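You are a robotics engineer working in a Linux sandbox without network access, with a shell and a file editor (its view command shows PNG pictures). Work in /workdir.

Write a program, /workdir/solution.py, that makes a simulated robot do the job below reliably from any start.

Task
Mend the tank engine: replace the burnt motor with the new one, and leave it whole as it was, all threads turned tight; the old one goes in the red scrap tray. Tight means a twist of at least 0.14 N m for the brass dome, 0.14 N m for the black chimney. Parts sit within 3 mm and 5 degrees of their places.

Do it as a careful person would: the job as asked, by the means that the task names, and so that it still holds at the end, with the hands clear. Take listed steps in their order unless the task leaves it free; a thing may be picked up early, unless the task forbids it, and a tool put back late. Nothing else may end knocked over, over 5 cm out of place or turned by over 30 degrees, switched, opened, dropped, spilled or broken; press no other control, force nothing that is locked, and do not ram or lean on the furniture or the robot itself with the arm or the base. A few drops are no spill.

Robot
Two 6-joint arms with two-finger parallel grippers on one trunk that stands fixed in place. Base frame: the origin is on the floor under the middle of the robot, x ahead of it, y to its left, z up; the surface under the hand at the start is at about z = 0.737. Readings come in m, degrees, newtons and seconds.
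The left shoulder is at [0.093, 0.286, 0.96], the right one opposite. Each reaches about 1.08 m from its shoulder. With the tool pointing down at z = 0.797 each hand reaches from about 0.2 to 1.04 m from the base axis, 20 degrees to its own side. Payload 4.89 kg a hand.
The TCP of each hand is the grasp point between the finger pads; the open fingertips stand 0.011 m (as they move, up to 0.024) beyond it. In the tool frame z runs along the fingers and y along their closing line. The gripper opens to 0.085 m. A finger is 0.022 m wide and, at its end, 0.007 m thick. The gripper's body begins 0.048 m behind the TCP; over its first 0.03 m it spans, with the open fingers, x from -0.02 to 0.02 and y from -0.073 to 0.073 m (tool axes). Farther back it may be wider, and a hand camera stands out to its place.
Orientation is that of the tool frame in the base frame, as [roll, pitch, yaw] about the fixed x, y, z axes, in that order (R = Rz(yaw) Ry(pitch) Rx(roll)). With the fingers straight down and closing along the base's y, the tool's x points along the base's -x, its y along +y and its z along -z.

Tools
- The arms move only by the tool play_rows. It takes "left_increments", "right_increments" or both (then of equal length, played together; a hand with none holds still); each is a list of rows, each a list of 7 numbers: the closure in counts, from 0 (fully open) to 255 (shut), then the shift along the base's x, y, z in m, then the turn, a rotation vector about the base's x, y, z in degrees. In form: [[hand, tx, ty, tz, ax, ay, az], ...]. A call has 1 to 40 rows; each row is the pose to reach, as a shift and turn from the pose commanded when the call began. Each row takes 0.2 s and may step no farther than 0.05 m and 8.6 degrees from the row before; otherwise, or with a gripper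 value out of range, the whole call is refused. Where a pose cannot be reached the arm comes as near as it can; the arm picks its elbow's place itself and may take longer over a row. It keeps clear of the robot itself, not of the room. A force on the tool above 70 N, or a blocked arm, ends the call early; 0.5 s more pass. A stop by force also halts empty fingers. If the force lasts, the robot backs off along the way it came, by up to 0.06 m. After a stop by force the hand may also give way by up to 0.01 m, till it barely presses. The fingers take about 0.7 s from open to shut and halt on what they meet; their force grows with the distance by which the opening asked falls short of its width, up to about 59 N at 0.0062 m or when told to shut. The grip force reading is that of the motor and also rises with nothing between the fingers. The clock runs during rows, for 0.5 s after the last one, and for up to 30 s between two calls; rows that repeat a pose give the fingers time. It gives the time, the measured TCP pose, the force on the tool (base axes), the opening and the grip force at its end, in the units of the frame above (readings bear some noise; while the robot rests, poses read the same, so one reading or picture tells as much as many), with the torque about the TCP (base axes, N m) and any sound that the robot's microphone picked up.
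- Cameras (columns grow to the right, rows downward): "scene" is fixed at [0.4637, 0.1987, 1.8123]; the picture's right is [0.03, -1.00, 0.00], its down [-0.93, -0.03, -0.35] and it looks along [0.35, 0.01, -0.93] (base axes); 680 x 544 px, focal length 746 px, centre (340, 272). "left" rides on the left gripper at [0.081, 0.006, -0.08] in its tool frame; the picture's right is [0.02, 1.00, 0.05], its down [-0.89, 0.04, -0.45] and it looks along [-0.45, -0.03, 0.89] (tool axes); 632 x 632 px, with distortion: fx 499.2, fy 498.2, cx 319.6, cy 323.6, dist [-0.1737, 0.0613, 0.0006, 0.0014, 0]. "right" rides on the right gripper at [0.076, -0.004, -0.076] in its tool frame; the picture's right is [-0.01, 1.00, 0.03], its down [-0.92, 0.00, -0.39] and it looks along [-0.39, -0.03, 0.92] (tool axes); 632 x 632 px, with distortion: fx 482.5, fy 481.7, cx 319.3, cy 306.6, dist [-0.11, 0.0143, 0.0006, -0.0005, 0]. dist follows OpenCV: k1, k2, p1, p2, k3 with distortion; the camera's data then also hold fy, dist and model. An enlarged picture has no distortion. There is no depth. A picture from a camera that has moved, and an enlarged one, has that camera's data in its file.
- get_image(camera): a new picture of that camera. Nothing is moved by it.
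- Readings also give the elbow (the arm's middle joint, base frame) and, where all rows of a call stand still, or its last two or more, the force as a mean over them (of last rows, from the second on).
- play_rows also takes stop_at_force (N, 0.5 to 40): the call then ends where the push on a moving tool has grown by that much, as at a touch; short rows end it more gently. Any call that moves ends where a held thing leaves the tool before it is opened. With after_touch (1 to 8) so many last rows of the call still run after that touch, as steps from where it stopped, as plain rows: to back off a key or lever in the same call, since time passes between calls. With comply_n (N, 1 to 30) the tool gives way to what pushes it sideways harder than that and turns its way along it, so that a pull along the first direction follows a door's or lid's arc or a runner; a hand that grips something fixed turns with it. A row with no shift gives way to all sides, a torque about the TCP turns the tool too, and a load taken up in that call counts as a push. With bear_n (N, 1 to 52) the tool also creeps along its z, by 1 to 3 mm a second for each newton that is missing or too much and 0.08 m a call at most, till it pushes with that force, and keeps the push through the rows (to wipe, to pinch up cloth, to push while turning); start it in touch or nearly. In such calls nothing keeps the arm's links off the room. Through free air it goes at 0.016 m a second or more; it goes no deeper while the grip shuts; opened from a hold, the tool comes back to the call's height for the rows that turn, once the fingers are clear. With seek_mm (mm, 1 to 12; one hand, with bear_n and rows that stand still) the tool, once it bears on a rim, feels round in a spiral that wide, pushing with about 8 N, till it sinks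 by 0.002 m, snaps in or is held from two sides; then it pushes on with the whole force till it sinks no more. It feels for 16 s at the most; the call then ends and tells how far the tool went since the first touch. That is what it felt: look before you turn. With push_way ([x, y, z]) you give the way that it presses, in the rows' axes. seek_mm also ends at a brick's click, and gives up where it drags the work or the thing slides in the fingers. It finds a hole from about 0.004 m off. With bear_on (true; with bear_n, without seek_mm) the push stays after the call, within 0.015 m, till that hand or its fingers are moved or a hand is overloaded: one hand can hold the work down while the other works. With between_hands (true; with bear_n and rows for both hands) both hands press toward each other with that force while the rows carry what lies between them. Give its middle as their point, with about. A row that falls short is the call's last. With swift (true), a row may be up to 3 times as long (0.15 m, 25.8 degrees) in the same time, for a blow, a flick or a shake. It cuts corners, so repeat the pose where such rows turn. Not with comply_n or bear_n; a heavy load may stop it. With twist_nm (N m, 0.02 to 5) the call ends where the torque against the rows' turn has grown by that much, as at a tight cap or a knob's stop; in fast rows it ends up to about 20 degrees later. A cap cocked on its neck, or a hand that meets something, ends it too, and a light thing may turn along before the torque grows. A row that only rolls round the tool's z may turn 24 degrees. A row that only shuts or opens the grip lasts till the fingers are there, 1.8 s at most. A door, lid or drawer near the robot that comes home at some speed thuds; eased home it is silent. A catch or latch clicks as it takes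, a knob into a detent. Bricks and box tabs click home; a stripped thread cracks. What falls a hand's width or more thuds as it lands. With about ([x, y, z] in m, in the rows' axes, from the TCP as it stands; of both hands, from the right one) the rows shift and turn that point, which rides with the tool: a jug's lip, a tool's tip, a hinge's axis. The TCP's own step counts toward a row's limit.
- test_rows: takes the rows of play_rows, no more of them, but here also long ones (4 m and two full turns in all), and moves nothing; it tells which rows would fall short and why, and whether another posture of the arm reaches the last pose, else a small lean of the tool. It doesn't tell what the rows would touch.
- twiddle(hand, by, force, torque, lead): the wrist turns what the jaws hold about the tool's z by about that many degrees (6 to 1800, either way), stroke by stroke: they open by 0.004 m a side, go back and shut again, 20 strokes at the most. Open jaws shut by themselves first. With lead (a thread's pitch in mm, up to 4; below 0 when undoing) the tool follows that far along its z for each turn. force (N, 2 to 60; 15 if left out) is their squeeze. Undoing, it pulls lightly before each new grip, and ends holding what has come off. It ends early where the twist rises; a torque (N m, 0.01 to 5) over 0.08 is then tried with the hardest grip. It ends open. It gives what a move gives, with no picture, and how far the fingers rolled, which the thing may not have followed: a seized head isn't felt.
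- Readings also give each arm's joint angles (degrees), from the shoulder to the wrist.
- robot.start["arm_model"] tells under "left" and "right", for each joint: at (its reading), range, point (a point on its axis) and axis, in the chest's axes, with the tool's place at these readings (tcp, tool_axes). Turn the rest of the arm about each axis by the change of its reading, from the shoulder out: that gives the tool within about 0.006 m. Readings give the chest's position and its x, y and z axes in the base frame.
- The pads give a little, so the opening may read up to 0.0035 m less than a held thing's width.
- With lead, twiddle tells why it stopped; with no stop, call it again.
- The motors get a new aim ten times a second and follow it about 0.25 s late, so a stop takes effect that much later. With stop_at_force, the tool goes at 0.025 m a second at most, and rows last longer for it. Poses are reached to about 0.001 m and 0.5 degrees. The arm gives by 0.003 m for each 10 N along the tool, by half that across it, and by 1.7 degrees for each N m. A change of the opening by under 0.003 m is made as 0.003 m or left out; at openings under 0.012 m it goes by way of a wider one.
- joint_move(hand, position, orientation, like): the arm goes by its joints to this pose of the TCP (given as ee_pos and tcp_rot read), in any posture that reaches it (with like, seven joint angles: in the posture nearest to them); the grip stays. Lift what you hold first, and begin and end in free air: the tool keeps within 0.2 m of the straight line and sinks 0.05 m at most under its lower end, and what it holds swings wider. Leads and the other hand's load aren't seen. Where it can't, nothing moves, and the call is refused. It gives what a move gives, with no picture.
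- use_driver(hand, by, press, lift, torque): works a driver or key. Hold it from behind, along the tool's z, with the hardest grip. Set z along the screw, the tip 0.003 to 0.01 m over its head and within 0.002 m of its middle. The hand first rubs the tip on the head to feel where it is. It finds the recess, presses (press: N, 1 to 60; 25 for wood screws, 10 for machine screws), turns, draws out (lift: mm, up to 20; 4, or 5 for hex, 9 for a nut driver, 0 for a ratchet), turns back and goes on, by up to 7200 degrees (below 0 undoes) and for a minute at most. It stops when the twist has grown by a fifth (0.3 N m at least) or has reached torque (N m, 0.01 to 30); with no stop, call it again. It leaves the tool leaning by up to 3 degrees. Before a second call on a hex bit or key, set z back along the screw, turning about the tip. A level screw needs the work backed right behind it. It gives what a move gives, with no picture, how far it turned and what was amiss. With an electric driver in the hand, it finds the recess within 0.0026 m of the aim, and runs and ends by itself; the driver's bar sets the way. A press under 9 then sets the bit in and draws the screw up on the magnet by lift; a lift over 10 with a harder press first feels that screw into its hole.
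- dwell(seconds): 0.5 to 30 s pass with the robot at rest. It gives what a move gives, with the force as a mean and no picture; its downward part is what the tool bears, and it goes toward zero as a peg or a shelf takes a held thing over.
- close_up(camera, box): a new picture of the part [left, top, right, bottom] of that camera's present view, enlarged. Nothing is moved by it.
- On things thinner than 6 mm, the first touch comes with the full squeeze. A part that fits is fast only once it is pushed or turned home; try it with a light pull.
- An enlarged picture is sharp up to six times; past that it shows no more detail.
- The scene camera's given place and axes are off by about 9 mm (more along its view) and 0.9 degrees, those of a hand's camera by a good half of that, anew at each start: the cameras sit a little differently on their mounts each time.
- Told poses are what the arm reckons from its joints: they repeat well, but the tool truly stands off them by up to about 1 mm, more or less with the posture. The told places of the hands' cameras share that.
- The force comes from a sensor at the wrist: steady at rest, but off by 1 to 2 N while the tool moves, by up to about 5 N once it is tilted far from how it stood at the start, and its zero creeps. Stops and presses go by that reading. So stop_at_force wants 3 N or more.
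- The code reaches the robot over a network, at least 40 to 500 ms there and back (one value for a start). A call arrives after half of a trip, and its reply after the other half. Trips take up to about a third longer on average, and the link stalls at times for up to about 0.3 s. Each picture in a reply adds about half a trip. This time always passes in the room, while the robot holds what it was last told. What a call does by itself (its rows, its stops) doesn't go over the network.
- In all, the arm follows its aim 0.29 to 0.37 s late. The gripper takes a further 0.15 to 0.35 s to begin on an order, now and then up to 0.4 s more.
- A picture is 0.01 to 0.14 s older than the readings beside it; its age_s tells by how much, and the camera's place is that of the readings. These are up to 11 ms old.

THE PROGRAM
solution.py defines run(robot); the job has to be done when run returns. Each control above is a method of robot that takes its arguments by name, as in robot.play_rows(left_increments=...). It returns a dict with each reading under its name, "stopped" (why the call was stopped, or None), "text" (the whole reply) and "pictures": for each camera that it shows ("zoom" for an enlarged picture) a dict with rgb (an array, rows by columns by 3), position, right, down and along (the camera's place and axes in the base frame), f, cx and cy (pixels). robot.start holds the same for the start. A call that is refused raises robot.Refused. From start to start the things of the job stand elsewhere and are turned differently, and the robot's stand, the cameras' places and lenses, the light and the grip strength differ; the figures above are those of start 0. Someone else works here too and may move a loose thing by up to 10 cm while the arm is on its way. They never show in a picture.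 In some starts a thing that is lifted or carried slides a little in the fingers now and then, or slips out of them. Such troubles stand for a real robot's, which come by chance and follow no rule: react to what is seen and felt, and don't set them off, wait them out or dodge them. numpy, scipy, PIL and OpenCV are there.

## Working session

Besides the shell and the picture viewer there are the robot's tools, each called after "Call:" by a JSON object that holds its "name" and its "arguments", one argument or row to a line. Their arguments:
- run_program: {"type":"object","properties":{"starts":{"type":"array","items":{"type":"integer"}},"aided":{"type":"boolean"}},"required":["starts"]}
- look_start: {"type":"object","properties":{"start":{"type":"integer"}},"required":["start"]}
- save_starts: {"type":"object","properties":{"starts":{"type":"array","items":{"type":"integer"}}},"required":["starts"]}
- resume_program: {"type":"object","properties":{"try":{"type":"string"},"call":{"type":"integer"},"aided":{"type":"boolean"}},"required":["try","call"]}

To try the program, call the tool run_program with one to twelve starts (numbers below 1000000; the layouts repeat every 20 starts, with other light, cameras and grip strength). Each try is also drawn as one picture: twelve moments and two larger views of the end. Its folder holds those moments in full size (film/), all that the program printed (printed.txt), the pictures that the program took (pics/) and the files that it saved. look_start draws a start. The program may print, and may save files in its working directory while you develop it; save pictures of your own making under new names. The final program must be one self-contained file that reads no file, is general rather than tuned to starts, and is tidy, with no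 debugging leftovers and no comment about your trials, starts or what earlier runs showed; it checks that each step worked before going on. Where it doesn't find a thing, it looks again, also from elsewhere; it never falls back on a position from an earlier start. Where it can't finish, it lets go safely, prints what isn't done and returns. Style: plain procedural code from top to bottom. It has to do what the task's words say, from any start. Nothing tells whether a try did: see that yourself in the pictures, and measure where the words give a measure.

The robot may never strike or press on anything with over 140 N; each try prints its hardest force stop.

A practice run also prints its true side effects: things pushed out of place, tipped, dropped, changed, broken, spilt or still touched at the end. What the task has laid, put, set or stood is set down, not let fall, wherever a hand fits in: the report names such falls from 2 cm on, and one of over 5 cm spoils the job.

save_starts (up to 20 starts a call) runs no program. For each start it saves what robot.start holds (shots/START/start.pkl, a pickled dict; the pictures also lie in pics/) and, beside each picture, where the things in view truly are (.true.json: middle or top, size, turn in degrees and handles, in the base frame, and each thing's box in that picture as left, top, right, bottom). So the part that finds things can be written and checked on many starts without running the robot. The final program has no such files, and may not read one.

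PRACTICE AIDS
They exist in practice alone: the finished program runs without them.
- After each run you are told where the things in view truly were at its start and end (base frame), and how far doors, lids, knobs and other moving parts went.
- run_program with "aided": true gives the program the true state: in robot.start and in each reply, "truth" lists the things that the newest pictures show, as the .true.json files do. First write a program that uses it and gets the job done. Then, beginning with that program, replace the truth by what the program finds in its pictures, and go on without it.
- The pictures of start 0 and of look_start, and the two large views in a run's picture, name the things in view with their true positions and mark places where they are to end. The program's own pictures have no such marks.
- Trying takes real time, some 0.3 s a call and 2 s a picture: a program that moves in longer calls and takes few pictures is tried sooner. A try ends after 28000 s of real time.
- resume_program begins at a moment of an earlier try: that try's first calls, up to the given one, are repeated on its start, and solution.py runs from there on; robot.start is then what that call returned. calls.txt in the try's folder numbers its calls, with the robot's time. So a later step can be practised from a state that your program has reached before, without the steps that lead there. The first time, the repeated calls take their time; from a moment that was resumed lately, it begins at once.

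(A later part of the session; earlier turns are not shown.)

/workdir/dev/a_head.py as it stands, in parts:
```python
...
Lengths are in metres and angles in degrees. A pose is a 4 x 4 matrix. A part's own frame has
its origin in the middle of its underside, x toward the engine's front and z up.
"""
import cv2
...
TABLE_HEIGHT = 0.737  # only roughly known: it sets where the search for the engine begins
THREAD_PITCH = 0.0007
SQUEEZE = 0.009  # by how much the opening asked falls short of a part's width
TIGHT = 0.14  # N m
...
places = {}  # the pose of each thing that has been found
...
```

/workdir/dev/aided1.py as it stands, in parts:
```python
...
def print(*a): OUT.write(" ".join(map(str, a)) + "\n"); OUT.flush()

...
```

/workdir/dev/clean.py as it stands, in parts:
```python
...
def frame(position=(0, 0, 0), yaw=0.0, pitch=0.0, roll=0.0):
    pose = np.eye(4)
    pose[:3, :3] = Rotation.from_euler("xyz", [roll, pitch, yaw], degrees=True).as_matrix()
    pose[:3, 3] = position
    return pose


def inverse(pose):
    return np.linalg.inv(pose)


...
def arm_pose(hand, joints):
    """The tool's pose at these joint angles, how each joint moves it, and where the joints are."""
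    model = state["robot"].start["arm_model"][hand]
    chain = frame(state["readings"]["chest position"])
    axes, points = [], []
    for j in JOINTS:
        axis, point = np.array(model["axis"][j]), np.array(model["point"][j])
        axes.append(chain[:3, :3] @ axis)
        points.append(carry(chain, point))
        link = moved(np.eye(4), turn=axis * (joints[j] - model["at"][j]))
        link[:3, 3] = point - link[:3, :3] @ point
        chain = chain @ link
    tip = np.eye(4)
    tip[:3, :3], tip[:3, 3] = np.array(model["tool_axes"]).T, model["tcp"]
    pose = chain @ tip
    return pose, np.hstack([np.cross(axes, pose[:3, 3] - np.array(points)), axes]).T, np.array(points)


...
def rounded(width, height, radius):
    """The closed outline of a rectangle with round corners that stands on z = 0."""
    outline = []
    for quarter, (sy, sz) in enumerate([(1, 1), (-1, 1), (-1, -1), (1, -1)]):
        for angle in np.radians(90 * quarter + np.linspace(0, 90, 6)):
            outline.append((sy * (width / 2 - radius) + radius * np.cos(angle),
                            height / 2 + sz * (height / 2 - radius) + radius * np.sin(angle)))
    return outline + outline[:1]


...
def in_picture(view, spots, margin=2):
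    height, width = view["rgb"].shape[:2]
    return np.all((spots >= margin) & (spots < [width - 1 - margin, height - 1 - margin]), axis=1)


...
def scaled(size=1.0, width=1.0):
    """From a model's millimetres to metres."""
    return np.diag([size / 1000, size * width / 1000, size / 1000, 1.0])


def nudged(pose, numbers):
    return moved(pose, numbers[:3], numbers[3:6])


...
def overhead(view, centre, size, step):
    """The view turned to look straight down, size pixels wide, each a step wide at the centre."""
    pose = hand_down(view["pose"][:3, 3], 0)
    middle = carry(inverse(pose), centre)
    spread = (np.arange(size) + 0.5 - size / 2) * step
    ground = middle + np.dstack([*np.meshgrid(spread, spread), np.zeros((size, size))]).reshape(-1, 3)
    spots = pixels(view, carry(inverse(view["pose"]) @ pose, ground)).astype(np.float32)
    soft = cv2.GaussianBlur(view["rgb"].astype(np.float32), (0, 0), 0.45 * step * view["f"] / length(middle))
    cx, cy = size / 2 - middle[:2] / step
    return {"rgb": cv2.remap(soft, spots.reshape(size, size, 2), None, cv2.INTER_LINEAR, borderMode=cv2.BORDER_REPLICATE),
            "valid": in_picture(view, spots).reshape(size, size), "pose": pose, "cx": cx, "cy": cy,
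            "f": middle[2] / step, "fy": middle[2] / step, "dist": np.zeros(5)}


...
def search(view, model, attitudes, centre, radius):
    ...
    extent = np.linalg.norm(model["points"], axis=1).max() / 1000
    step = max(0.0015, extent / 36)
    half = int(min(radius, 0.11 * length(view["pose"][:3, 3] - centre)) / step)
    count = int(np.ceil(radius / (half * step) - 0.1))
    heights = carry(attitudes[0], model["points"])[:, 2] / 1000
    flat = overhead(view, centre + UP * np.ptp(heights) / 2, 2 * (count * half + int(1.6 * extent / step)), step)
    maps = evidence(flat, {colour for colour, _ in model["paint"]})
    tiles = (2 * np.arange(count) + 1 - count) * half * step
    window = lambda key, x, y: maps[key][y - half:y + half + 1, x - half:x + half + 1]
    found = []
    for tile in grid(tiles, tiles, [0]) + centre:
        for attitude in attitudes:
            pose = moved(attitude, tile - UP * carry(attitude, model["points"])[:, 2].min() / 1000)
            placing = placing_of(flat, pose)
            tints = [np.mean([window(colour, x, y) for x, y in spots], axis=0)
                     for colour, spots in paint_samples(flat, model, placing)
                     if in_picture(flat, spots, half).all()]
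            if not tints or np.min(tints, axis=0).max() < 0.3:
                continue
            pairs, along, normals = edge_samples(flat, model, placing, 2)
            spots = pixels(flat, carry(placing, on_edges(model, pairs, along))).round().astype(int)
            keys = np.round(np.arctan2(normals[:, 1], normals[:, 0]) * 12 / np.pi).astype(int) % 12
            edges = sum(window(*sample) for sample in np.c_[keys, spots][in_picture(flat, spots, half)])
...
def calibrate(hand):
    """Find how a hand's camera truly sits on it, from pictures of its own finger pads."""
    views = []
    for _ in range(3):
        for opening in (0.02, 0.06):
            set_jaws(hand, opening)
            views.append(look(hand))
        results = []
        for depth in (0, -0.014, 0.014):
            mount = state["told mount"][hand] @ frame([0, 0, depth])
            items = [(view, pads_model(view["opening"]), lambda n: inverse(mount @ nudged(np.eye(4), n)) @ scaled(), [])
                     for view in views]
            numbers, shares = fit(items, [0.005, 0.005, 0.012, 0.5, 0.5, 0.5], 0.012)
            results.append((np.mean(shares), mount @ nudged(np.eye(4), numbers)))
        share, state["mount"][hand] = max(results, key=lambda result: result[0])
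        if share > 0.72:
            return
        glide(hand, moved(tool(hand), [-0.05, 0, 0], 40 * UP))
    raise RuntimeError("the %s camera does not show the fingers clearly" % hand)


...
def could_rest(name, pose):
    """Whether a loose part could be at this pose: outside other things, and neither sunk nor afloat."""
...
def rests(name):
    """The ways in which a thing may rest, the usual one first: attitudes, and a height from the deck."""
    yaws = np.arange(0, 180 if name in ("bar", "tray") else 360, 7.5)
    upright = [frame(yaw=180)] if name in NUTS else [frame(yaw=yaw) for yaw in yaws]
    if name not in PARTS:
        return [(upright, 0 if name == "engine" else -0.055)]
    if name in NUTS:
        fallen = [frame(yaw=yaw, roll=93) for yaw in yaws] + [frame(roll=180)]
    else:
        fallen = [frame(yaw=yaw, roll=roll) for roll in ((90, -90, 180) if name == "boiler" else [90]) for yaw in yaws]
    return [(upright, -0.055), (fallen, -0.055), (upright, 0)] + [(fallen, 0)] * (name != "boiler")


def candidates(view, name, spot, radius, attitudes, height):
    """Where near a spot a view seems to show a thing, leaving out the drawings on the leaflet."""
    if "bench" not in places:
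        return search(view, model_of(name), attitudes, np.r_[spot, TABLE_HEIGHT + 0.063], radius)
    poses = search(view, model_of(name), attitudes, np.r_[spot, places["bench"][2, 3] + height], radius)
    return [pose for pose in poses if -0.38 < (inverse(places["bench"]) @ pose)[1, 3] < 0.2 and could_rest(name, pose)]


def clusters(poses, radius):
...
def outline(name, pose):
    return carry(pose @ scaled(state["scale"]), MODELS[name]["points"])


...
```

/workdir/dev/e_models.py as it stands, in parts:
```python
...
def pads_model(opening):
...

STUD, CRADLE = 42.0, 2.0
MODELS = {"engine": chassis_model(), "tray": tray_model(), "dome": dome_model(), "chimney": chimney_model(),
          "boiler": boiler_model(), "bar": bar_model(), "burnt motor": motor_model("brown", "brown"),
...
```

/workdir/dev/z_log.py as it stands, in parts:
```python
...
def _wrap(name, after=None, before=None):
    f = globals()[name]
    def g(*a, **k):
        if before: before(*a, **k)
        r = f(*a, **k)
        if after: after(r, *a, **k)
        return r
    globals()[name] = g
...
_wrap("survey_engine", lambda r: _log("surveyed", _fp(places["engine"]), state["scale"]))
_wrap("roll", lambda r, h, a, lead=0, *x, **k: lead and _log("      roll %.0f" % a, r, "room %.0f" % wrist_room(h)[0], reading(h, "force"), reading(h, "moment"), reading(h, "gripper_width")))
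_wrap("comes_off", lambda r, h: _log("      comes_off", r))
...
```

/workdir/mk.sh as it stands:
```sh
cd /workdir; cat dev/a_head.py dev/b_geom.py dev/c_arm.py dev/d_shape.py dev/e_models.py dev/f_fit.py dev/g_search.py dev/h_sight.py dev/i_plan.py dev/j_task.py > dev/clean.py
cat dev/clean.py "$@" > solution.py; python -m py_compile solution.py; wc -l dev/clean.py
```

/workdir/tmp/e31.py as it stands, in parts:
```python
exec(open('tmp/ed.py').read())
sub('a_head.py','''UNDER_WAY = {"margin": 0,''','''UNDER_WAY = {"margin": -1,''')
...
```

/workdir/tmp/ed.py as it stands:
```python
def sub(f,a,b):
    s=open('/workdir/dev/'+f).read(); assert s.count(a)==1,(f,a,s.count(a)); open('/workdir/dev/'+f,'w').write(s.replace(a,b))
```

```bash
cd /workdir && sed -n '669p;763p;888p;897p' dev/clean.py && cat > tmp/e32.py <<'EOF'
exec(open('tmp/ed.py').read())
import re
s=open('dev/j_task.py').read(); s,n=re.subn(r'\broll\(hand',r'spin(hand',s); print(n); open('dev/j_task.py','w').write(s)
sub('z_log.py','_wrap("roll"','_wrap("spin"')
sub('d_shape.py','''    outline = []
''','''    points = []
''')
sub('d_shape.py','''            outline.append((sy * (width / 2 - radius) + radius * np.cos(angle),
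                            height / 2 + sz * (height / 2 - radius) + radius * np.sin(angle)))
    return outline + outline[:1]
''','''            points.append((sy * (width / 2 - radius) + radius * np.cos(angle),
                           height / 2 + sz * (height / 2 - radius) + radius * np.sin(angle)))
    return points + points[:1]
''')
sub('g_search.py','''    return {"rgb": cv2.remap(soft, spots.reshape(size, size, 2), None, cv2.INTER_LINEAR, borderMode=cv2.BORDER_REPLICATE),
            "valid": in_picture(view, spots).reshape(size, size), "pose": pose, "cx": cx, "cy": cy,
''','''    rgb = cv2.remap(soft, spots.reshape(size, size, 2), None, cv2.INTER_LINEAR, borderMode=cv2.BORDER_REPLICATE)
    return {"rgb": rgb, "valid": in_picture(view, spots).reshape(size, size), "pose": pose, "cx": cx, "cy": cy,
''')
sub('h_sight.py','''            items = [(view, pads_model(view["opening"]), lambda n: inverse(mount @ nudged(np.eye(4), n)) @ scaled(), [])
                     for view in views]
''','''            items = [(view, pads_model(view["opening"]),
                      lambda n: inverse(mount @ nudged(np.eye(4), n)) @ scaled(), []) for view in views]
''')
sub('h_sight.py','''        fallen = [frame(yaw=yaw, roll=roll) for roll in ((90, -90, 180) if name == "boiler" else [90]) for yaw in yaws]
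''','''        rolls = (90, -90, 180) if name == "boiler" else (90,)
        fallen = [frame(yaw=yaw, roll=roll) for roll in rolls for yaw in yaws]
''')
sub('h_sight.py','''    return [pose for pose in poses if -0.38 < (inverse(places["bench"]) @ pose)[1, 3] < 0.2 and could_rest(name, pose)]
''','''    return [pose for pose in poses
            if -0.38 < (inverse(places["bench"]) @ pose)[1, 3] < 0.2 and could_rest(name, pose)]
''')
sub('g_search.py','''    window = lambda key, x, y: maps[key][y - half:y + half + 1, x - half:x + half + 1]
    found = []
''','''    found = []

    def window(key, x, y):
        return maps[key][y - half:y + half + 1, x - half:x + half + 1]

''')
sub('e_models.py','''STUD, CRADLE = 42.0, 2.0
''','')
sub('a_head.py','''THREAD_PITCH = 0.0007
''','''STUD, CRADLE = 42.0, 2.0  # mm from the engine's origin, along it: to either stud, and to the motor's cradle
THREAD_PITCH = 0.0007
''')
sub('a_head.py','''its origin in the middle of its underside, x toward the engine's front and z up.
''','''its origin in the middle of its underside, x toward the engine's front and z up. The engine's
origin is on its deck, between the two studs. The "bench" is the level frame in which the engine was
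first measured: the board, the table and the leaflet are described in it, and parts wait there.
''')
EOF
python tmp/e32.py && sh mk.sh && python tmp/lint.py | grep -v shadows && grep -n "#" dev/clean.py | cut -c1-150 && python tmp/t33.py "018:40,500,burnt motor,tray" && time python tmp/t18.py 100 3
```

```text
    return {"rgb": cv2.remap(soft, spots.reshape(size, size, 2), None, cv2.INTER_LINEAR, borderMode=cv2.BORDER_REPLICATE),
            items = [(view, pads_model(view["opening"]), lambda n: inverse(mount @ nudged(np.eye(4), n)) @ scaled(), [])
        fallen = [frame(yaw=yaw, roll=roll) for roll in ((90, -90, 180) if name == "boiler" else [90]) for yaw in yaws]
    return [pose for pose in poses if -0.38 < (inverse(places["bench"]) @ pose)[1, 3] < 0.2 and could_rest(name, pose)]
4
1483 dev/clean.py
unused top: {'run'}
['mount', 'opening', 'readings', 'robot', 'safe height', 'scale', 'tight', 'told mount', 'twisted'] ['height', 'seat', 'way', 'width']
19:TABLE_HEIGHT = 0.737  # only roughly known: it sets where the search for the engine begins
20:STUD, CRADLE = 42.0, 2.0  # mm from the engine's origin, along it: to either stud, and to the motor's cradle
22:SQUEEZE = 0.009  # by how much the opening asked falls short of a part's width
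23:TIGHT = 0.14  # N m
25:# A grip's leeway: how much wider than the part the fingers open, the margin round the hand (mm),
26:# the degrees to spare in the joints, and how far below the part the hand may seem to be.
31:# How far a thing may be from a guess: sideways, in height, in tilt, in yaw, in size and in width.
37:# The share of a thing's edges that a picture has to show for it to count as seen.
40:JOINT_MATCH = 0.5  # the same for one pose that has to suit pictures from several sides
42:state = {}  # the robot, its last readings and what has been measured
43:places = {}  # the pose of each thing that has been found
44:held = {}  # the grip on the part that is in a hand, if there is one
47:# ---------------------------------------------------------------- poses
98:# ---------------------------------------------------------------- the arms
280:# ---------------------------------------------------------------- shapes (in mm)
444:# Each part's seat on the deck, the height and width at which it is gripped, and its way out of
445:# the seat. The boiler's way leans forward, clear of the cab's roof.
453:# Where the jaws close on a part that lies on its side: y, z, the roll of their closing line, the width.
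456:SETTLES = {"boiler": 22, "bar": 50}  # a roll from which the part sinks back onto its underside
458:# Opposite corners of the board, the track and the running gear, and of steps round the leaning leaflet.
463:# Least and greatest hue, saturation and brightness.
471:# ---------------------------------------------------------------- fitting models to pictures
660:# ---------------------------------------------------------------- searching pictures
726:# ---------------------------------------------------------------- the cameras
779:# ---------------------------------------------------------------- keeping track of things
997:# ---------------------------------------------------------------- choosing grips and spots
1152:# ---------------------------------------------------------------- the two nuts
1228:# ---------------------------------------------------------------- taking and putting
1436:# ---------------------------------------------------------------- the job
018:40,500,burnt motor,tray (62 183 -62 y2 t1) None 0.2s False
 0 max 0.9s
 1 max 0.7s
 2 bur1 max 3.0s
 3 bur1 max 2.9s
 4 max 0.7s
 5 bur1 max 3.6s
 6 max 0.6s
 7 max 1.3s
 8 max 0.7s
 9 max 0.6s
10 max 0.8s
11 max 0.7s
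12 bur1 max 2.6s
13 bur1 max 2.2s
14 bur1 max 2.7s
15 max 0.6s
16 max 0.7s
17 bur1 max 2.5s
18 max 0.6s
19 max 0.7s
real	2m26.711s
user	4m49.203s
sys	0m0.120s
```

```bash
cd /workdir && sh mk.sh dev/z_log.py && cp dev/clean.py dev/clean_v4.py
```

```text
1483 dev/clean.py
```

Call:
{"name": "run_program", "arguments": {
  "starts": [80,81,82,83,84,85,86,87,92,97,98,99]
}}

```text
start 80: the program ran to its end; ended at 711 s after 373 calls; force stops 0; side effects: none; picture: runs/020_start80/film.png
truly, at the start (base frame, m): new motor middle [0.78, -0.102, 0.761], turned 21.0 degrees; saddle tank boiler middle [0.815, 0.175, 0.828], turned -75.0 degrees; brass dome middle [0.806, 0.208, 0.867], turned 55.0 degrees; black chimney middle [0.828, 0.126, 0.872], turned -75.0 degrees; engine scrap top [0.808, 0.504, 0.755], turned -125.0 degrees; red scrap tray middle [0.808, 0.504, 0.763], turned -125.0 degrees; tank engine chassis middle [0.808, 0.201, 0.816], turned -75.0 degrees
truly, at the end (base frame, m): saddle tank boiler middle [0.814, 0.175, 0.828], turned -76.0 degrees; brass dome middle [0.806, 0.208, 0.866], turned -90.0 degrees; black chimney middle [0.827, 0.126, 0.872], turned 88.0 degrees; burnt motor middle [0.808, 0.505, 0.765], turned -75.0 degrees; engine scrap top [0.808, 0.504, 0.755], turned -125.0 degrees
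The engine is mended, both nuts are tight and the burnt motor is in the scrap tray.

start 81: the program ran to its end; ended at 625 s after 309 calls; force stops 0; side effects: none; picture: runs/020_start81/film.png
truly, at the start (base frame, m): new motor middle [0.604, -0.366, 0.756], turned -135.0 degrees; saddle tank boiler middle [0.698, -0.129, 0.821], turned -93.0 degrees; brass dome middle [0.7, -0.096, 0.858], turned -93.0 degrees; black chimney middle [0.695, -0.178, 0.864], turned -164.0 degrees; engine scrap top [0.788, 0.162, 0.75], turned 56.0 degrees; tank engine chassis middle [0.7, -0.104, 0.81], turned -93.0 degrees
truly, at the end (base frame, m): saddle tank boiler middle [0.698, -0.13, 0.821], turned -94.0 degrees; brass dome middle [0.7, -0.096, 0.858], turned -56.0 degrees; black chimney middle [0.695, -0.178, 0.864], turned -80.0 degrees; burnt motor middle [0.79, 0.164, 0.76], turned -93.0 degrees; engine scrap top [0.788, 0.162, 0.75], turned 56.0 degrees
The engine is mended, both nuts are tight and the burnt motor is in the scrap tray.

start 82: the program ran to its end; ended at 681 s after 336 calls; force stops 0; side effects: none; picture: runs/020_start82/film.png
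truly, at the start (base frame, m): new motor middle [0.709, -0.339, 0.759], turned -97.0 degrees; saddle tank boiler middle [0.832, -0.158, 0.824], turned -101.0 degrees; brass dome middle [0.839, -0.126, 0.861], turned -101.0 degrees; black chimney middle [0.823, -0.206, 0.867], turned 48.0 degrees; engine scrap top [0.951, 0.123, 0.753], turned -57.0 degrees
truly, at the end (base frame, m): saddle tank boiler middle [0.832, -0.158, 0.824], turned -101.0 degrees; brass dome middle [0.839, -0.126, 0.861], turned -103.0 degrees; black chimney middle [0.822, -0.207, 0.867], turned 91.0 degrees; burnt motor middle [0.95, 0.122, 0.763], turned -56.0 degrees; engine scrap top [0.951, 0.123, 0.753], turned -57.0 degrees
The engine is mended, both nuts are tight and the burnt motor is in the scrap tray.

start 83: the program ran to its end; ended at 855 s after 431 calls; force stops 0; side effects: none; picture: runs/020_start83/film.png
truly, at the start (base frame, m): new motor middle [0.712, -0.357, 0.77], turned 79.0 degrees; saddle tank boiler middle [0.767, -0.154, 0.832], turned -98.0 degrees; brass dome middle [0.771, -0.122, 0.868], turned -98.0 degrees; black chimney middle [0.76, -0.201, 0.874], turned 131.0 degrees; engine scrap top [0.88, 0.108, 0.764], turned 170.0 degrees; tank engine chassis middle [0.77, -0.13, 0.821], turned -98.0 degrees; red scrap tray middle [0.88, 0.108, 0.771], turned 170.0 degrees
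truly, at the end (base frame, m): saddle tank boiler middle [0.766, -0.155, 0.832], turned -98.0 degrees; brass dome middle [0.771, -0.124, 0.868], turned 125.0 degrees; black chimney middle [0.759, -0.202, 0.874], turned -1.0 degrees; burnt motor middle [0.88, 0.109, 0.773], turned -98.0 degrees; engine scrap top [0.88, 0.108, 0.764], turned 170.0 degrees
The engine is mended, both nuts are tight and the burnt motor is in the scrap tray.

start 84: the program ran to its end; ended at 581 s after 298 calls; force stops 0; side effects: none; picture: runs/020_start84/film.png
truly, at the start (base frame, m): new motor middle [0.728, -0.212, 0.758], turned 121.0 degrees; saddle tank boiler middle [0.754, -0.012, 0.823], turned -91.0 degrees; brass dome middle [0.754, 0.021, 0.86], turned -91.0 degrees; black chimney middle [0.753, -0.062, 0.866], turned -91.0 degrees; engine scrap top [0.839, 0.289, 0.751], turned -89.0 degrees
truly, at the end (base frame, m): saddle tank boiler middle [0.754, -0.012, 0.823], turned -91.0 degrees; brass dome middle [0.754, 0.021, 0.86], turned 26.0 degrees; black chimney middle [0.753, -0.062, 0.866], turned 39.0 degrees; burnt motor middle [0.841, 0.289, 0.761], turned -91.0 degrees; engine scrap top [0.839, 0.289, 0.751], turned -89.0 degrees
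The engine is mended, both nuts are tight and the burnt motor is in the scrap tray.

start 85: the program ran to its end; ended at 620 s after 328 calls; force stops 0; side effects: none; picture: runs/020_start85/film.png
truly, at the start (base frame, m): new motor middle [0.723, -0.447, 0.77], turned 51.0 degrees; saddle tank boiler middle [0.774, -0.253, 0.836], turned -105.0 degrees; brass dome middle [0.782, -0.22, 0.874], turned -34.0 degrees; black chimney middle [0.761, -0.302, 0.88], turned -105.0 degrees; engine scrap top [0.91, 0.009, 0.763], turned -69.0 degrees; tank engine chassis middle [0.78, -0.228, 0.824], turned -105.0 degrees
truly, at the end (base frame, m): saddle tank boiler middle [0.773, -0.253, 0.836], turned -105.0 degrees; brass dome middle [0.782, -0.22, 0.874], turned 4.0 degrees; black chimney middle [0.76, -0.301, 0.88], turned -61.0 degrees; burnt motor middle [0.91, 0.011, 0.774], turned -105.0 degrees; engine scrap top [0.91, 0.009, 0.763], turned -69.0 degrees
The engine is mended, both nuts are tight and the burnt motor is in the scrap tray.

start 86: the program ran to its end; ended at 708 s after 311 calls; force stops 0; side effects: none; picture: runs/020_start86/film.png
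truly, at the start (base frame, m): new motor middle [0.738, -0.229, 0.77], turned -12.0 degrees; saddle tank boiler middle [0.757, 0.027, 0.836], turned -77.0 degrees; brass dome middle [0.749, 0.059, 0.873], turned -77.0 degrees; black chimney middle [0.768, -0.022, 0.88], turned 173.0 degrees; engine scrap top [0.763, 0.33, 0.764], turned 127.0 degrees; red scrap tray middle [0.763, 0.33, 0.771], turned 127.0 degrees; tank engine chassis middle [0.751, 0.052, 0.824], turned -77.0 degrees
truly, at the end (base frame, m): saddle tank boiler middle [0.757, 0.027, 0.835], turned -78.0 degrees; brass dome middle [0.749, 0.06, 0.873], turned -151.0 degrees; black chimney middle [0.767, -0.022, 0.879], turned 113.0 degrees; burnt motor middle [0.762, 0.331, 0.774], turned -77.0 degrees; engine scrap top [0.763, 0.33, 0.764], turned 127.0 degrees
The engine is mended, both nuts are tight and the burnt motor is in the scrap tray.

start 87: the program ran to its end; ended at 658 s after 328 calls; force stops 0; side effects: none; picture: runs/020_start87/film.png
truly, at the start (base frame, m): new motor middle [0.711, -0.123, 0.767], turned 150.0 degrees; saddle tank boiler middle [0.745, 0.11, 0.834], turned -81.0 degrees; brass dome middle [0.74, 0.144, 0.874], turned -139.0 degrees; black chimney middle [0.753, 0.06, 0.879], turned -81.0 degrees; engine scrap top [0.804, 0.409, 0.761], turned -159.0 degrees; tank engine chassis middle [0.741, 0.136, 0.823], turned -81.0 degrees; red scrap tray middle [0.804, 0.409, 0.768], turned -159.0 degrees; engine project board middle [0.761, 0.139, 0.773], turned -81.0 degrees
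truly, at the end (base frame, m): saddle tank boiler middle [0.745, 0.109, 0.834], turned -82.0 degrees; brass dome middle [0.74, 0.143, 0.873], turned 165.0 degrees; black chimney middle [0.752, 0.058, 0.879], turned -168.0 degrees; burnt motor middle [0.803, 0.411, 0.771], turned -82.0 degrees; engine scrap top [0.804, 0.409, 0.761], turned -159.0 degrees
The engine is mended, both nuts are tight and the burnt motor is in the scrap tray.

start 92: the program ran to its end; ended at 777 s after 374 calls; force stops 0; side effects: none; picture: runs/020_start92/film.png
truly, at the start (base frame, m): new motor middle [0.689, -0.339, 0.761], turned -133.0 degrees; saddle tank boiler middle [0.806, -0.112, 0.823], turned -91.0 degrees; brass dome middle [0.806, -0.08, 0.86], turned 118.0 degrees; black chimney middle [0.805, -0.159, 0.866], turned -131.0 degrees; engine scrap top [0.869, 0.157, 0.755], turned -169.0 degrees; tank engine chassis middle [0.806, -0.087, 0.813], turned -91.0 degrees
truly, at the end (base frame, m): saddle tank boiler middle [0.806, -0.112, 0.823], turned -91.0 degrees; brass dome middle [0.806, -0.08, 0.859], turned 142.0 degrees; black chimney middle [0.805, -0.16, 0.865], turned -41.0 degrees; burnt motor middle [0.869, 0.159, 0.765], turned -91.0 degrees; engine scrap top [0.869, 0.157, 0.755], turned -169.0 degrees
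The engine is mended, both nuts are tight and the burnt motor is in the scrap tray.

start 97: the program ran to its end; ended at 716 s after 377 calls; force stops 0; side effects: none; picture: runs/020_start97/film.png
truly, at the start (base frame, m): new motor middle [0.714, -0.464, 0.77], turned -160.0 degrees; saddle tank boiler middle [0.767, -0.295, 0.836], turned -101.0 degrees; brass dome middle [0.774, -0.262, 0.875], turned -12.0 degrees; black chimney middle [0.758, -0.345, 0.881], turned -40.0 degrees; engine scrap top [0.907, -0.015, 0.763], turned -55.0 degrees
truly, at the end (base frame, m): saddle tank boiler middle [0.767, -0.295, 0.836], turned -101.0 degrees; brass dome middle [0.774, -0.261, 0.875], turned 153.0 degrees; black chimney middle [0.757, -0.344, 0.881], turned 86.0 degrees; burnt motor middle [0.909, -0.014, 0.774], turned -101.0 degrees; engine scrap top [0.907, -0.015, 0.763], turned -55.0 degrees
The engine is mended, both nuts are tight and the burnt motor is in the scrap tray.

start 98: the program ran to its end; ended at 611 s after 312 calls; force stops 0; side effects: none; picture: runs/020_start98/film.png
truly, at the start (base frame, m): new motor middle [0.665, -0.241, 0.766], turned -7.0 degrees; saddle tank boiler middle [0.697, -0.021, 0.829], turned -81.0 degrees; brass dome middle [0.692, 0.011, 0.866], turned 114.0 degrees; black chimney middle [0.705, -0.068, 0.871], turned -164.0 degrees; engine scrap top [0.728, 0.261, 0.76], turned -90.0 degrees; tank engine chassis middle [0.694, 0.003, 0.818], turned -81.0 degrees; red scrap tray middle [0.728, 0.261, 0.768], turned -90.0 degrees
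truly, at the end (base frame, m): saddle tank boiler middle [0.697, -0.021, 0.829], turned -82.0 degrees; brass dome middle [0.692, 0.011, 0.865], turned 155.0 degrees; black chimney middle [0.704, -0.068, 0.871], turned -120.0 degrees; burnt motor middle [0.729, 0.26, 0.77], turned -81.0 degrees; engine scrap top [0.728, 0.261, 0.76], turned -90.0 degrees
The engine is mended, both nuts are tight and the burnt motor is in the scrap tray.

start 99: the program ran to its end; ended at 628 s after 332 calls; force stops 0; side effects: none; picture: runs/020_start99/film.png
truly, at the start (base frame, m): new motor middle [0.708, -0.183, 0.752], turned -3.0 degrees; saddle tank boiler middle [0.852, 0.024, 0.828], turned -88.0 degrees; brass dome middle [0.851, 0.056, 0.865], turned 145.0 degrees; black chimney middle [0.854, -0.023, 0.87], turned -88.0 degrees; engine scrap top [0.9, 0.318, 0.759], turned -94.0 degrees
truly, at the end (base frame, m): brass clamp bar middle [0.852, 0.016, 0.828], turned -89.0 degrees; saddle tank boiler middle [0.851, 0.024, 0.828], turned -88.0 degrees; brass dome middle [0.851, 0.056, 0.864], turned -68.0 degrees; black chimney middle [0.853, -0.024, 0.87], turned -17.0 degrees; burnt motor middle [0.9, 0.32, 0.769], turned -88.0 degrees; engine scrap top [0.9, 0.318, 0.759], turned -94.0 degrees
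The engine is mended, both nuts are tight and the burnt motor is in the scrap tray.
```

```bash
cd /workdir && python dev/summ.py 020 12 2>&1 | cut -c1-170; grep -h screwed runs/020*/out.txt | cut -c1-130 | head -24
```

```text
020_start80 710.8 twist 0.31 0.29 seat 0.6 101.1 305.1 0.8 0.3 0.4 0.8 slid new m>eng bar>eng
      boile>ben 229.1 TEXT left {} [-0.5 0.4 0.6] heard: thud / stopped in row 8 (left hand): the held thing left the tool; the commanded pose is now the measured one
      234.4 FOUND boiler (-10.8 -220.3 -64.8 -4.7 t0.2) 5s m1.0
      339.9 FOUND bar (-279.4 -184.1 -63.5 178.7 t0.1) 6s m0.98
      bar>eng 339.9 take False
      bar>eng 373.9 TEXT left {} [-0.3 -0.3 -0.2] stopped in row 27 (left hand): the held thing left the tool; the commanded pose is now the measured one
      bar>eng 374.7 TEXT left {} [-0.5 -0.9 0.1] stopped in row 1 (left hand): the held thing left the tool; the commanded pose is now the measured one
      376.5 FOUND bar (-20.8 76.3 -41.5 170.1 t89.7) 3s m0.98
      bar>eng 422.6 v54 bar match 0.73 d (1.9 -4.7 -2.6 -0.3 t0.4)
      429.2 FOUND bar (-199.6 -213.1 -68.4 179.6 t0.2) 7s m0.96
      bar>eng 449.2 v60 bar match 0.96 d (-1.8 1.5 -0.1 0.4 t3.1)
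      dome>eng 516.6 TEXT left {} [0.2 0.1 0.3] heard: thud / stopped in row 6 (left hand): the held thing left the tool; the commanded pose is now the measured one
      520.4 FOUND dome (-14.0 -92.8 -53.3 -105.0 t0.1) 4s m0.92
020_start81 625.0 twist 0.21 0.32 seat 0.4 0.5 0.4 0.5 0.4  
020_start82 680.9 twist 0.27 0.34 seat 0.5 0.7 0.8 0.2 1.0  
      326.0 FOUND burnt motor (-233.9 1.5 -50.2 -11.9 t0.6) 6s m0.98
      burnt>tra 326.0 take False
      dome>eng 487.2 v63 engine match 0.78 d (-0.0 0.0 -0.1 -0.1 t0.1)
020_start83 855.1 twist 0.26 0.26 seat 160.5 160.7 0.6 0.7 0.3 0.9  
      new m>eng 359.1 take False
      new m>eng 377.1 v43 new motor match 0.82 d (0.6 -3.3 -0.5 3.8 t3.3)
      new m>eng 377.1 take False
      new m>eng 394.6 v47 new motor match 0.66 d (-1.5 -1.7 1.4 -6.4 t5.9)
      398.8 FOUND new motor (194.7 -34.9 -39.5 177.7 t90.2) 4s m0.84
      new m>eng 450.4 v54 new motor match 0.71 d (-0.6 -0.9 2.5 -2.9 t13.5)
      new m>eng 465.6 TEXT right {} [-1.6 -2.8 0.7] right hand out of reach, approached as far as the arm can: row 27 (row 27: joint 6 at its end (1 is at the shoulder); 
      new m>eng 466.6 TEXT right {} [-1.2 -2.8 0.1] right hand out of reach, approached as far as the arm can: row 1 (row 1: joint 6 at its end (1 is at the shoulder); sh
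      new m>eng 474.6 v55 new motor match 0.79 d (0.5 0.6 -1.7 -0.1 t0.1)
      new m>eng 496.3 v59 new motor match 0.65 d (3.7 -1.3 5.6 -0.3 t3.8)
      502.3 FOUND new motor (130.0 -100.0 -36.4 -180.0 t89.9) 6s m0.88
      new m>eng 502.3 take False
020_start84 581.0 twist 0.41 0.27 seat 0.4 0.7 0.6 0.2 0.5  
020_start85 620.4 twist 0.28 0.27 seat 0.6 1.0 0.5 0.2 0.9  
020_start86 707.7 twist 0.29 0.31 seat 0.6 1.0 0.7 0.1 0.7 slid boile>eng
      bar>ben 301.6 v29 bar match 0.98 d (0.1 0.1 -5.0 0.0 t0.1)
      burnt>tra 332.0 v33 burnt motor match 0.99 d (-0.2 -1.3 -5.1 0.4 t0.1)
      boile>eng 416.9 v45 boiler match 0.77 d (-3.9 1.3 -4.1 0.4 t2.9)
      boile>eng 430.9 v46 engine match 0.76 d (0.7 0.3 0.3 -0.2 t0.0)
020_start87 658.1 twist 0.3 0.26 seat 0.3 0.5 0.7 0.4 1.0 slid boile>eng
      boile>ben 234.3 v27 boiler match 0.75 d (-3.0 0.9 -4.3 0.4 t2.2)
      new m>eng 286.5 v34 new motor match 0.03 d (-0.3 0.8 2.1 0.4 t0.0)
      295.6 FOUND new motor (298.0 -82.3 -54.1 -130.4 t0.1) 9s m0.99
      new m>eng 295.6 take False
      boile>eng 386.2 v52 engine match 0.00 None d None
      425.5 FOUND engine (0.4 -1.0 0.6 -0.3 t0.2) 39s m0.85
020_start92 777.3 twist 0.25 0.27 seat 0.5 1.1 0.3 0.4 0.9  
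      dome>ben 111.1 TEXT right {} [ 0.7 -0.3 0. ] stopped in row 4 (right hand): the held thing left the tool; the commanded pose is now the measured one
      122.9 FOUND dome (-244.0 -142.0 -47.8 83.4 t95.1) 12s m0.98
      138.3 checked (-0.0 -0.2 0.0 0.4 t1.4) False
      dome>ben 171.2 v23 dome match 0.83 d (3.6 -0.2 0.3 0.5 t4.9)
      186.6 checked (0.0 -0.3 -0.0 0.4 t1.2) False
      395.5 checked (0.5 0.5 -0.7 0.5 t0.7) False
      446.8 FOUND new motor (268.2 -67.7 -49.8 -39.7 t1.0) 5s m0.93
      new m>eng 446.8 take False
020_start97 715.9 twist 0.29 0.33 seat 0.7 0.6 0.4 0.8  
      boile>ben 230.9 lower down (-10.2 -218.7 -64.1 -0.0 t0.0) False short 33.0
      boile>ben 244.3 v27 boiler match 0.85 d (-3.0 -0.3 -12.0 0.1 t0.3)
      new m>eng 350.0 TEXT right {} [-0.1 0.7 -0.7] stopped in row 3 (right hand): the held thing left the tool; the commanded pose is now the measured one
      354.5 FOUND new motor (169.9 -25.6 -51.8 -58.5 t0.1) 4s m0.94
      new m>eng 354.5 take False
      413.4 FOUND bar (-238.9 -286.9 -69.3 179.3 t7.7) 6s m0.97
      bar>eng 413.4 take False
      bar>eng 432.8 v57 bar match 0.93 d (-1.2 -1.1 5.7 -0.1 t0.0)
      boile>eng 473.4 TEXT right {} [-0.2 -0.2 0.1] stopped in row 3 (right hand): the held thing left the tool; the commanded pose is now the measured one
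      479.2 FOUND boiler (-7.3 -218.3 -64.8 180.0 t0.2) 6s m1.0
      boile>eng 479.2 take False
020_start98 611.1 twist 0.32 0.32 seat 0.5 0.6 0.7 0.6 1.0  
020_start99 627.5 twist 0.42 0.33 seat 0.4 0.7 0.4 0.1 0.5  
      boile>eng 363.8 v47 boiler match 0.04 d (-0.4 3.0 -0.0 -1.3 t0.0)
      369.3 FOUND boiler (-63.3 -248.8 -61.1 -1.3 t0.3) 6s m0.95
      boile>eng 369.3 take False
 609.0   screwed True [0.0, 0.02, 0.02, -0.01, 0.11, 0.07, 0.16, 0.14, 0.22, 0.18, 0.21, 0.26, 0.29, 0.31]
 702.5   screwed True [0.01, -0.04, 0.0, 0.02, 0.0, -0.01, 0.01, 0.07, 0.09, 0.13, 0.17, 0.21, 0.23, 0.29]
 498.9   screwed True [0.01, -0.01, -0.01, -0.01, 0.0, -0.15, -0.01, 0.0, 0.0, -0.02, 0.08, 0.22, 0.26, 0.21]
 616.2   screwed True [-0.02, -0.12, -0.01, -0.01, -0.02, -0.02, -0.03, -0.04, 0.0, 0.16, 0.22, 0.08, 0.3, 0.32]
 569.2   screwed True [0.01, 0.0, 0.02, 0.02, 0.02, 0.1, 0.13, 0.14, 0.05, 0.18, 0.25, 0.2, 0.32, 0.27]
 673.5   screwed True [0.01, 0.03, 0.01, 0.01, -0.17, 0.01, 0.01, -0.07, 0.22, 0.22, 0.27, 0.17, 0.28, 0.34]
 734.9   screwed True [-0.01, 0.01, 0.04, 0.01, 0.01, 0.01, 0.02, 0.11, 0.04, 0.16, 0.21, 0.25, 0.25, 0.26]
 847.7   screwed True [0.0, 0.01, -0.01, -0.01, 0.04, -0.02, 0.02, 0.12, 0.07, 0.19, 0.11, 0.27, 0.29, 0.26]
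 480.9   screwed True [-0.02, -0.02, -0.02, 0.0, 0.01, -0.2, -0.02, 0.0, 0.0, 0.0, 0.02, 0.32, 0.28, 0.41]
 573.3   screwed True [-0.03, -0.03, -0.03, -0.02, -0.14, -0.02, -0.02, -0.02, -0.02, -0.02, 0.12, 0.2, 0.23, 0.27]
 505.8   screwed True [0.01, 0.0, 0.0, 0.01, -0.13, 0.0, 0.01, 0.03, 0.01, 0.1, 0.21, 0.24, 0.23, 0.28]
 612.8   screwed True [0.01, 0.01, 0.0, -0.13, 0.0, 0.0, 0.0, 0.0, 0.04, 0.06, 0.06, 0.22, 0.28, 0.27]
 593.5   screwed True [-0.02, -0.02, -0.13, -0.03, -0.02, -0.02, -0.02, 0.0, 0.13, 0.13, 0.2, 0.17, 0.27, 0.29]
 697.3   screwed True [-0.03, -0.03, -0.01, -0.04, -0.04, -0.02, -0.02, -0.17, -0.02, -0.02, -0.01, 0.22, 0.24, 0.31]
 545.0   screwed True [0.0, 0.0, 0.01, 0.02, -0.07, 0.01, 0.01, 0.01, 0.01, -0.01, 0.2, 0.24, 0.31, 0.3]
 650.8   screwed True [0.0, 0.0, 0.0, -0.1, 0.0, -0.01, 0.0, -0.01, 0.02, 0.12, 0.15, 0.21, 0.25, 0.26]
 655.4   screwed True [-0.01, -0.01, -0.01, -0.06, 0.0, 0.07, 0.08, 0.02, 0.15, 0.18, 0.15, 0.22, 0.21, 0.25]
 768.2   screwed True [-0.01, -0.02, -0.01, -0.11, -0.01, -0.01, -0.02, -0.01, 0.0, 0.17, 0.18, 0.23, 0.22, 0.27]
 616.8   screwed True [0.0, 0.02, 0.01, 0.02, -0.05, 0.02, 0.02, 0.01, 0.01, 0.01, 0.2, 0.24, 0.25, 0.29]
 707.5   screwed True [0.02, 0.02, -0.06, 0.03, 0.03, 0.02, 0.02, 0.04, 0.19, 0.23, 0.2, 0.28, 0.32, 0.33]
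 481.8   screwed True [0.06, -0.05, 0.03, 0.02, 0.03, 0.02, 0.06, 0.19, 0.2, 0.22, 0.23, 0.29, 0.33, 0.32]
 603.1   screwed True [0.04, 0.02, 0.03, 0.06, 0.07, 0.15, 0.17, 0.23, 0.16, 0.18, 0.22, 0.3, 0.26, 0.32]
 506.2   screwed True [-0.12, 0.01, 0.01, 0.03, 0.03, -0.02, 0.15, 0.19, 0.17, 0.23, 0.25, 0.24, 0.3, 0.42]
 618.6   screwed True [-0.02, -0.01, -0.01, -0.01, 0.01, 0.03, 0.07, 0.06, 0.07, 0.2, 0.16, 0.24, 0.25, 0.33]
```

View /workdir/runs/020_start83/film.png

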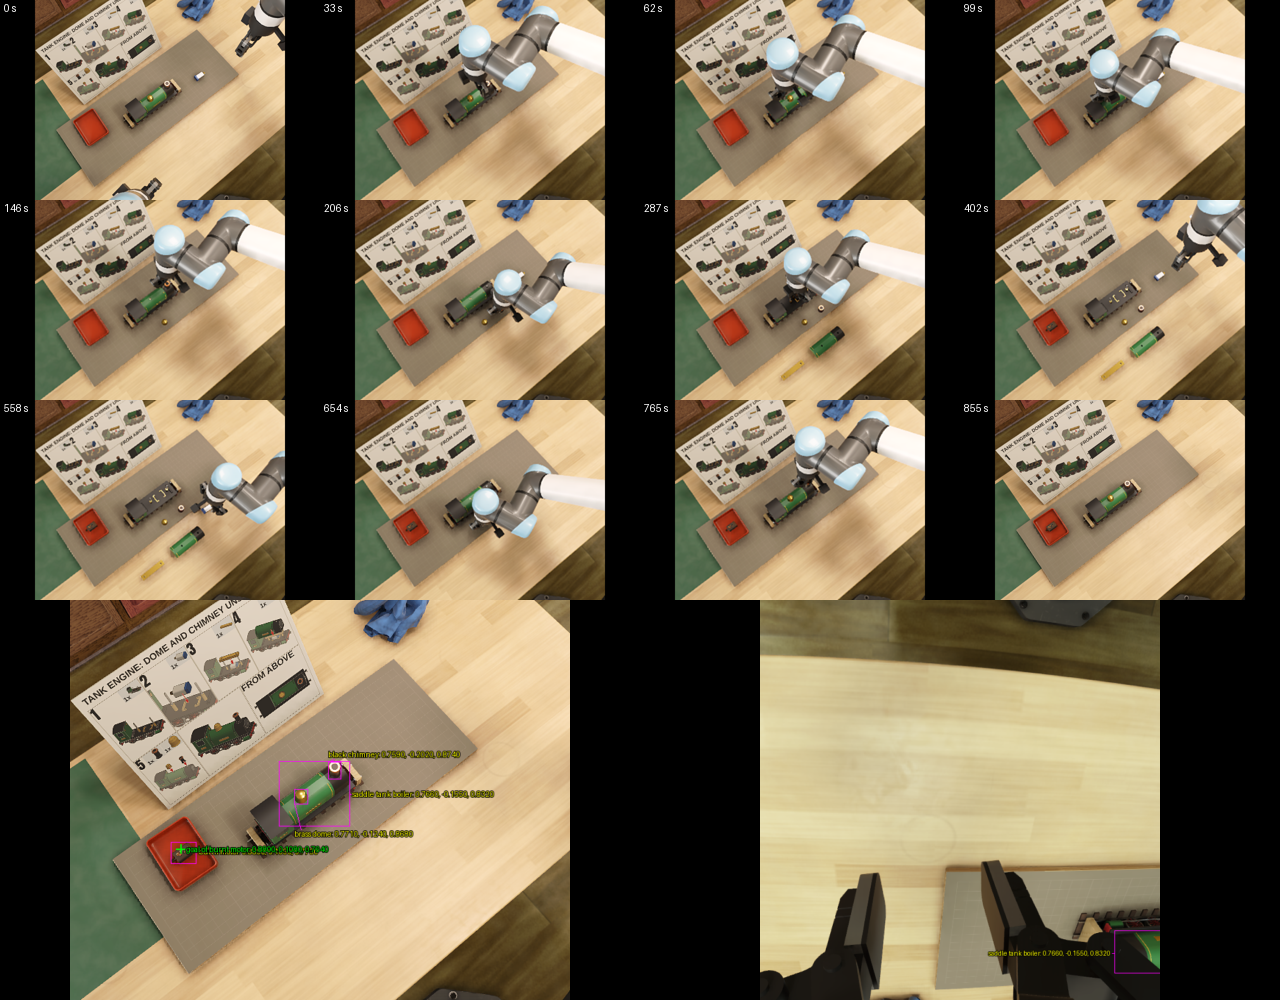

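```bash
cd /workdir && grep "FOUND new motor" runs/020_start83/out.txt | head -1; awk '$1>=335 && $1<=590' runs/020_start83/out.txt | awk '/FIND/{f=1;print} /FOUND/{f=0} !f' | cut -c1-175; echo; awk '$1>=370 && $1<=440' runs/020_start87/out.txt | awk '/FIND/{f=1;print} /FOUND/{f=0} !f' | cut -c1-150
```

```text
  55.8   FOUND new motor (194.6 -34.3 -41.1 | yaw 177.8 tilt 90.3)
 339.0   lower down (-279.0 75.9 -45.0 | yaw 0.1 tilt 0.1) True short 1.8
 342.1     v38 burnt motor match 0.99 (879.7 103.9 762.3 | yaw -97.9 tilt 0.1) d (-0.9 -1.2 -0.1 | yaw -0.0 tilt 0.1) 
 342.1   is_at burnt motor tray True (0.7 4.2 5.7 | yaw 92.4 tilt 0.2)
 342.1 BRING ('new motor', 'engine')
 342.1   grip right (-5.3 11.9 22.7 | yaw 90.0 tilt 55.0) 0.02
 352.1     v39 new motor match 0.88 (703.7 -348.4 768.2 | yaw 77.8 tilt 92.6) d (1.6 3.8 -0.2 | yaw 6.8 tilt 2.7) 
 359.1   take False
 371.7 checked (0.4 0.4 0.0 | yaw -0.2 tilt 0.1) False
 371.7   grip right (-5.3 11.9 22.7 | yaw 90.0 tilt 55.0) 0.02
 377.1     v43 new motor match 0.82 (703.2 -347.3 765.0 | yaw 79.0 tilt 89.4) d (0.6 -3.3 -0.5 | yaw 3.8 tilt 3.3) 
 377.1   take False
 389.9 checked (0.3 0.3 0.2 | yaw -0.2 tilt 0.1) False
 389.9   grip right (-5.3 14.5 14.4 | yaw 90.0 tilt 90.0) 0.02
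 394.6     v47 new motor match 0.66 (704.4 -348.7 763.0 | yaw 80.1 tilt 83.5) d (-1.5 -1.7 1.4 | yaw -6.4 tilt 5.9) 
 394.6   FIND ('new motor', array([ 0.70322619, -0.34725343]))
 398.8   FOUND new motor (194.7 -34.9 -39.5 | yaw 177.7 tilt 90.2)
 413.4   take True
 426.0   lower down (129.3 -88.1 -35.8 | yaw -0.0 tilt 90.0) True short -3.0
 429.3     v50 new motor match 0.82 (659.5 -279.1 768.0 | yaw -98.1 tilt 90.2) d (0.6 1.3 0.5 | yaw -0.0 tilt 0.3) 
 429.3   is_at new motor engine False (128.9 -88.0 -37.3 | yaw 0.4 tilt 90.2)
 446.2 checked (0.4 0.3 -0.1 | yaw -0.2 tilt 0.1) False
 446.2   grip right (-5.3 11.9 22.7 | yaw -90.0 tilt 55.0) 0.02
 450.4     v54 new motor match 0.71 (657.1 -278.2 767.1 | yaw -95.4 tilt 77.1) d (-0.6 -0.9 2.5 | yaw -2.9 tilt 13.5) 
 459.1   take True
 465.6       TEXT right {} [-1.6 -2.8  0.7] right hand out of reach, approached as far as the arm can: row 27 (row 27: joint 6 at its end (1 is at the shoulder); short by 0.00
 466.6       TEXT right {} [-1.2 -2.8  0.1] right hand out of reach, approached as far as the arm can: row 1 (row 1: joint 6 at its end (1 is at the shoulder); short by 0.001 
 471.4   lower down (129.3 -88.1 -47.9 | yaw 180.0 tilt 0.0) True short 7.6
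 474.6     v55 new motor match 0.79 (659.3 -277.8 763.5 | yaw 81.9 tilt 0.3) d (0.5 0.6 -1.7 | yaw -0.1 tilt 0.1) 
 474.6   is_at new motor engine False (127.5 -88.3 -42.0 | yaw -179.7 tilt 0.4)
 491.8 checked (0.3 0.2 0.2 | yaw -0.2 tilt 0.2) False
 491.8   grip right (0.0 0.0 31.6 | yaw 0.0 tilt 0.0) 0.02
 496.3     v59 new motor match 0.65 (661.1 -274.3 769.1 | yaw 81.6 tilt 3.5) d (3.7 -1.3 5.6 | yaw -0.3 tilt 3.8) 
 496.3   FIND ('new motor', array([ 0.65934506, -0.27781175]))
 502.3   FOUND new motor (130.0 -100.0 -36.4 | yaw -180.0 tilt 89.9)
 502.3   take False
 518.0 checked (0.4 0.3 0.1 | yaw -0.2 tilt 0.1) False
 518.0   grip right (-5.3 11.9 22.7 | yaw 90.0 tilt 55.0) 0.02
 518.0 Error make_room new motor
 518.0   is_at dome tray False (154.6 249.4 1.8 | yaw 2.0 tilt 0.0)
 518.0   is_at chimney tray False (151.6 333.8 1.6 | yaw 2.1 tilt 0.1)
 518.0   is_at boiler tray False (270.4 284.4 -12.1 | yaw 92.3 tilt 0.1)
 518.0   is_at bar tray False (278.1 102.5 -10.5 | yaw 91.9 tilt 0.1)
 518.0   is_at burnt motor tray True (0.7 4.2 5.7 | yaw 92.4 tilt 0.2)
 522.5     v65 new motor match 0.95 (648.1 -276.5 770.3 | yaw 81.7 tilt 89.8) d (0.2 1.2 0.2 | yaw -0.1 tilt 0.1) 
 533.3 Error dragged new motor [-0.04   0.006  0.   ]
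 533.3   FIND ('new motor', array([ 0.60853162, -0.27079292]))
 537.4   FOUND new motor (130.7 -150.7 -61.2 | yaw 174.7 tilt 0.3)
 553.1 checked (0.3 0.3 0.1 | yaw -0.2 tilt 0.1) False
 553.1   grip right (0.0 0.0 31.6 | yaw 0.0 tilt 0.0) 0.02
 557.7     v71 new motor match 0.97 (597.3 -270.4 745.2 | yaw 76.8 tilt 0.2) d (-0.4 0.2 0.9 | yaw 0.2 tilt 0.1) 
 566.1   take True
 572.5     v72 engine match 0.89 (766.0 -162.4 805.8 | yaw -98.4 tilt 0.1) d (-0.4 0.4 0.1 | yaw -0.1 tilt 0.1) 
 574.5     v73 engine match 0.95 (766.0 -162.1 805.6 | yaw -98.4 tilt 0.3) d (-0.2 -0.1 -0.2 | yaw 0.1 tilt 0.3) 
 574.5     v74 new motor match 0.96 (765.7 -165.1 827.9 | yaw -98.7 tilt 0.1) d (0.1 0.6 0.8 | yaw -0.2 tilt 0.1) HELD
 580.6   lower engine True short 0.7
 583.9     v75 engine match 0.90 (766.0 -162.4 806.0 | yaw -98.4 tilt 0.1) d (0.3 0.1 0.4 | yaw -0.0 tilt 0.2) 
 583.9     v76 new motor match 0.96 (766.1 -164.6 806.4 | yaw -98.6 tilt 0.3) d (0.5 0.1 -0.3 | yaw -0.4 tilt 0.1) 
 583.9   is_at new motor engine True (0.3 0.4 0.4 | yaw -0.2 tilt 0.3)
 583.9 BRING ('bar', 'engine')
 583.9   grip right (0.0 0.0 26.5 | yaw 0.0 tilt 0.0) 0.02
 588.4     v77 bar match 0.98 (589.2 56.5 746.1 | yaw -98.4 tilt 0.0) d (0.2 0.2 -0.0 | yaw -0.0 tilt 0.0) 

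 370.7     v50 engine match 0.96 (746.0 101.2 806.5 | yaw -81.9 tilt 0.1) d (0.1 -0.1 -0.1 | yaw -0.0 tilt 0.0) 
 370.7     v50 bar match 0.96 (746.5 101.3 828.1 | yaw -82.2 tilt 0.1) d (-0.0 0.3 -0.5 | yaw -0.1 tilt 0.0) 
 370.7   is_at bar engine True (-0.0 0.5 0.2 | yaw -0.3 tilt 0.0)
 370.7 BRING ('boiler', 'engine')
 370.7   grip left (0.0 0.0 38.5 | yaw 0.0 tilt 0.0) 0.02
 374.5     v51 boiler match 0.69 (526.9 82.0 738.8 | yaw -81.5 tilt 2.0) d (0.4 -0.3 0.7 | yaw 0.0 tilt 0.3) 
 383.2   take True
 386.2     v52 engine match 0.00 None d None 
 386.2   FIND ('engine', array([0.74601903, 0.10120194]))
 425.5   FOUND engine (0.4 -1.0 0.6 | yaw -0.3 tilt 0.2)
 434.9     v59 engine match 0.87 (745.9 101.0 806.8 | yaw -82.0 tilt 0.2) d (0.2 0.3 0.0 | yaw 0.1 tilt 0.0) 
 434.9     v60 boiler match 0.93 (745.5 94.9 897.2 | yaw -82.0 tilt 1.8) d (2.3 -1.1 3.8 | yaw -0.3 tilt 1.9) HELD
```

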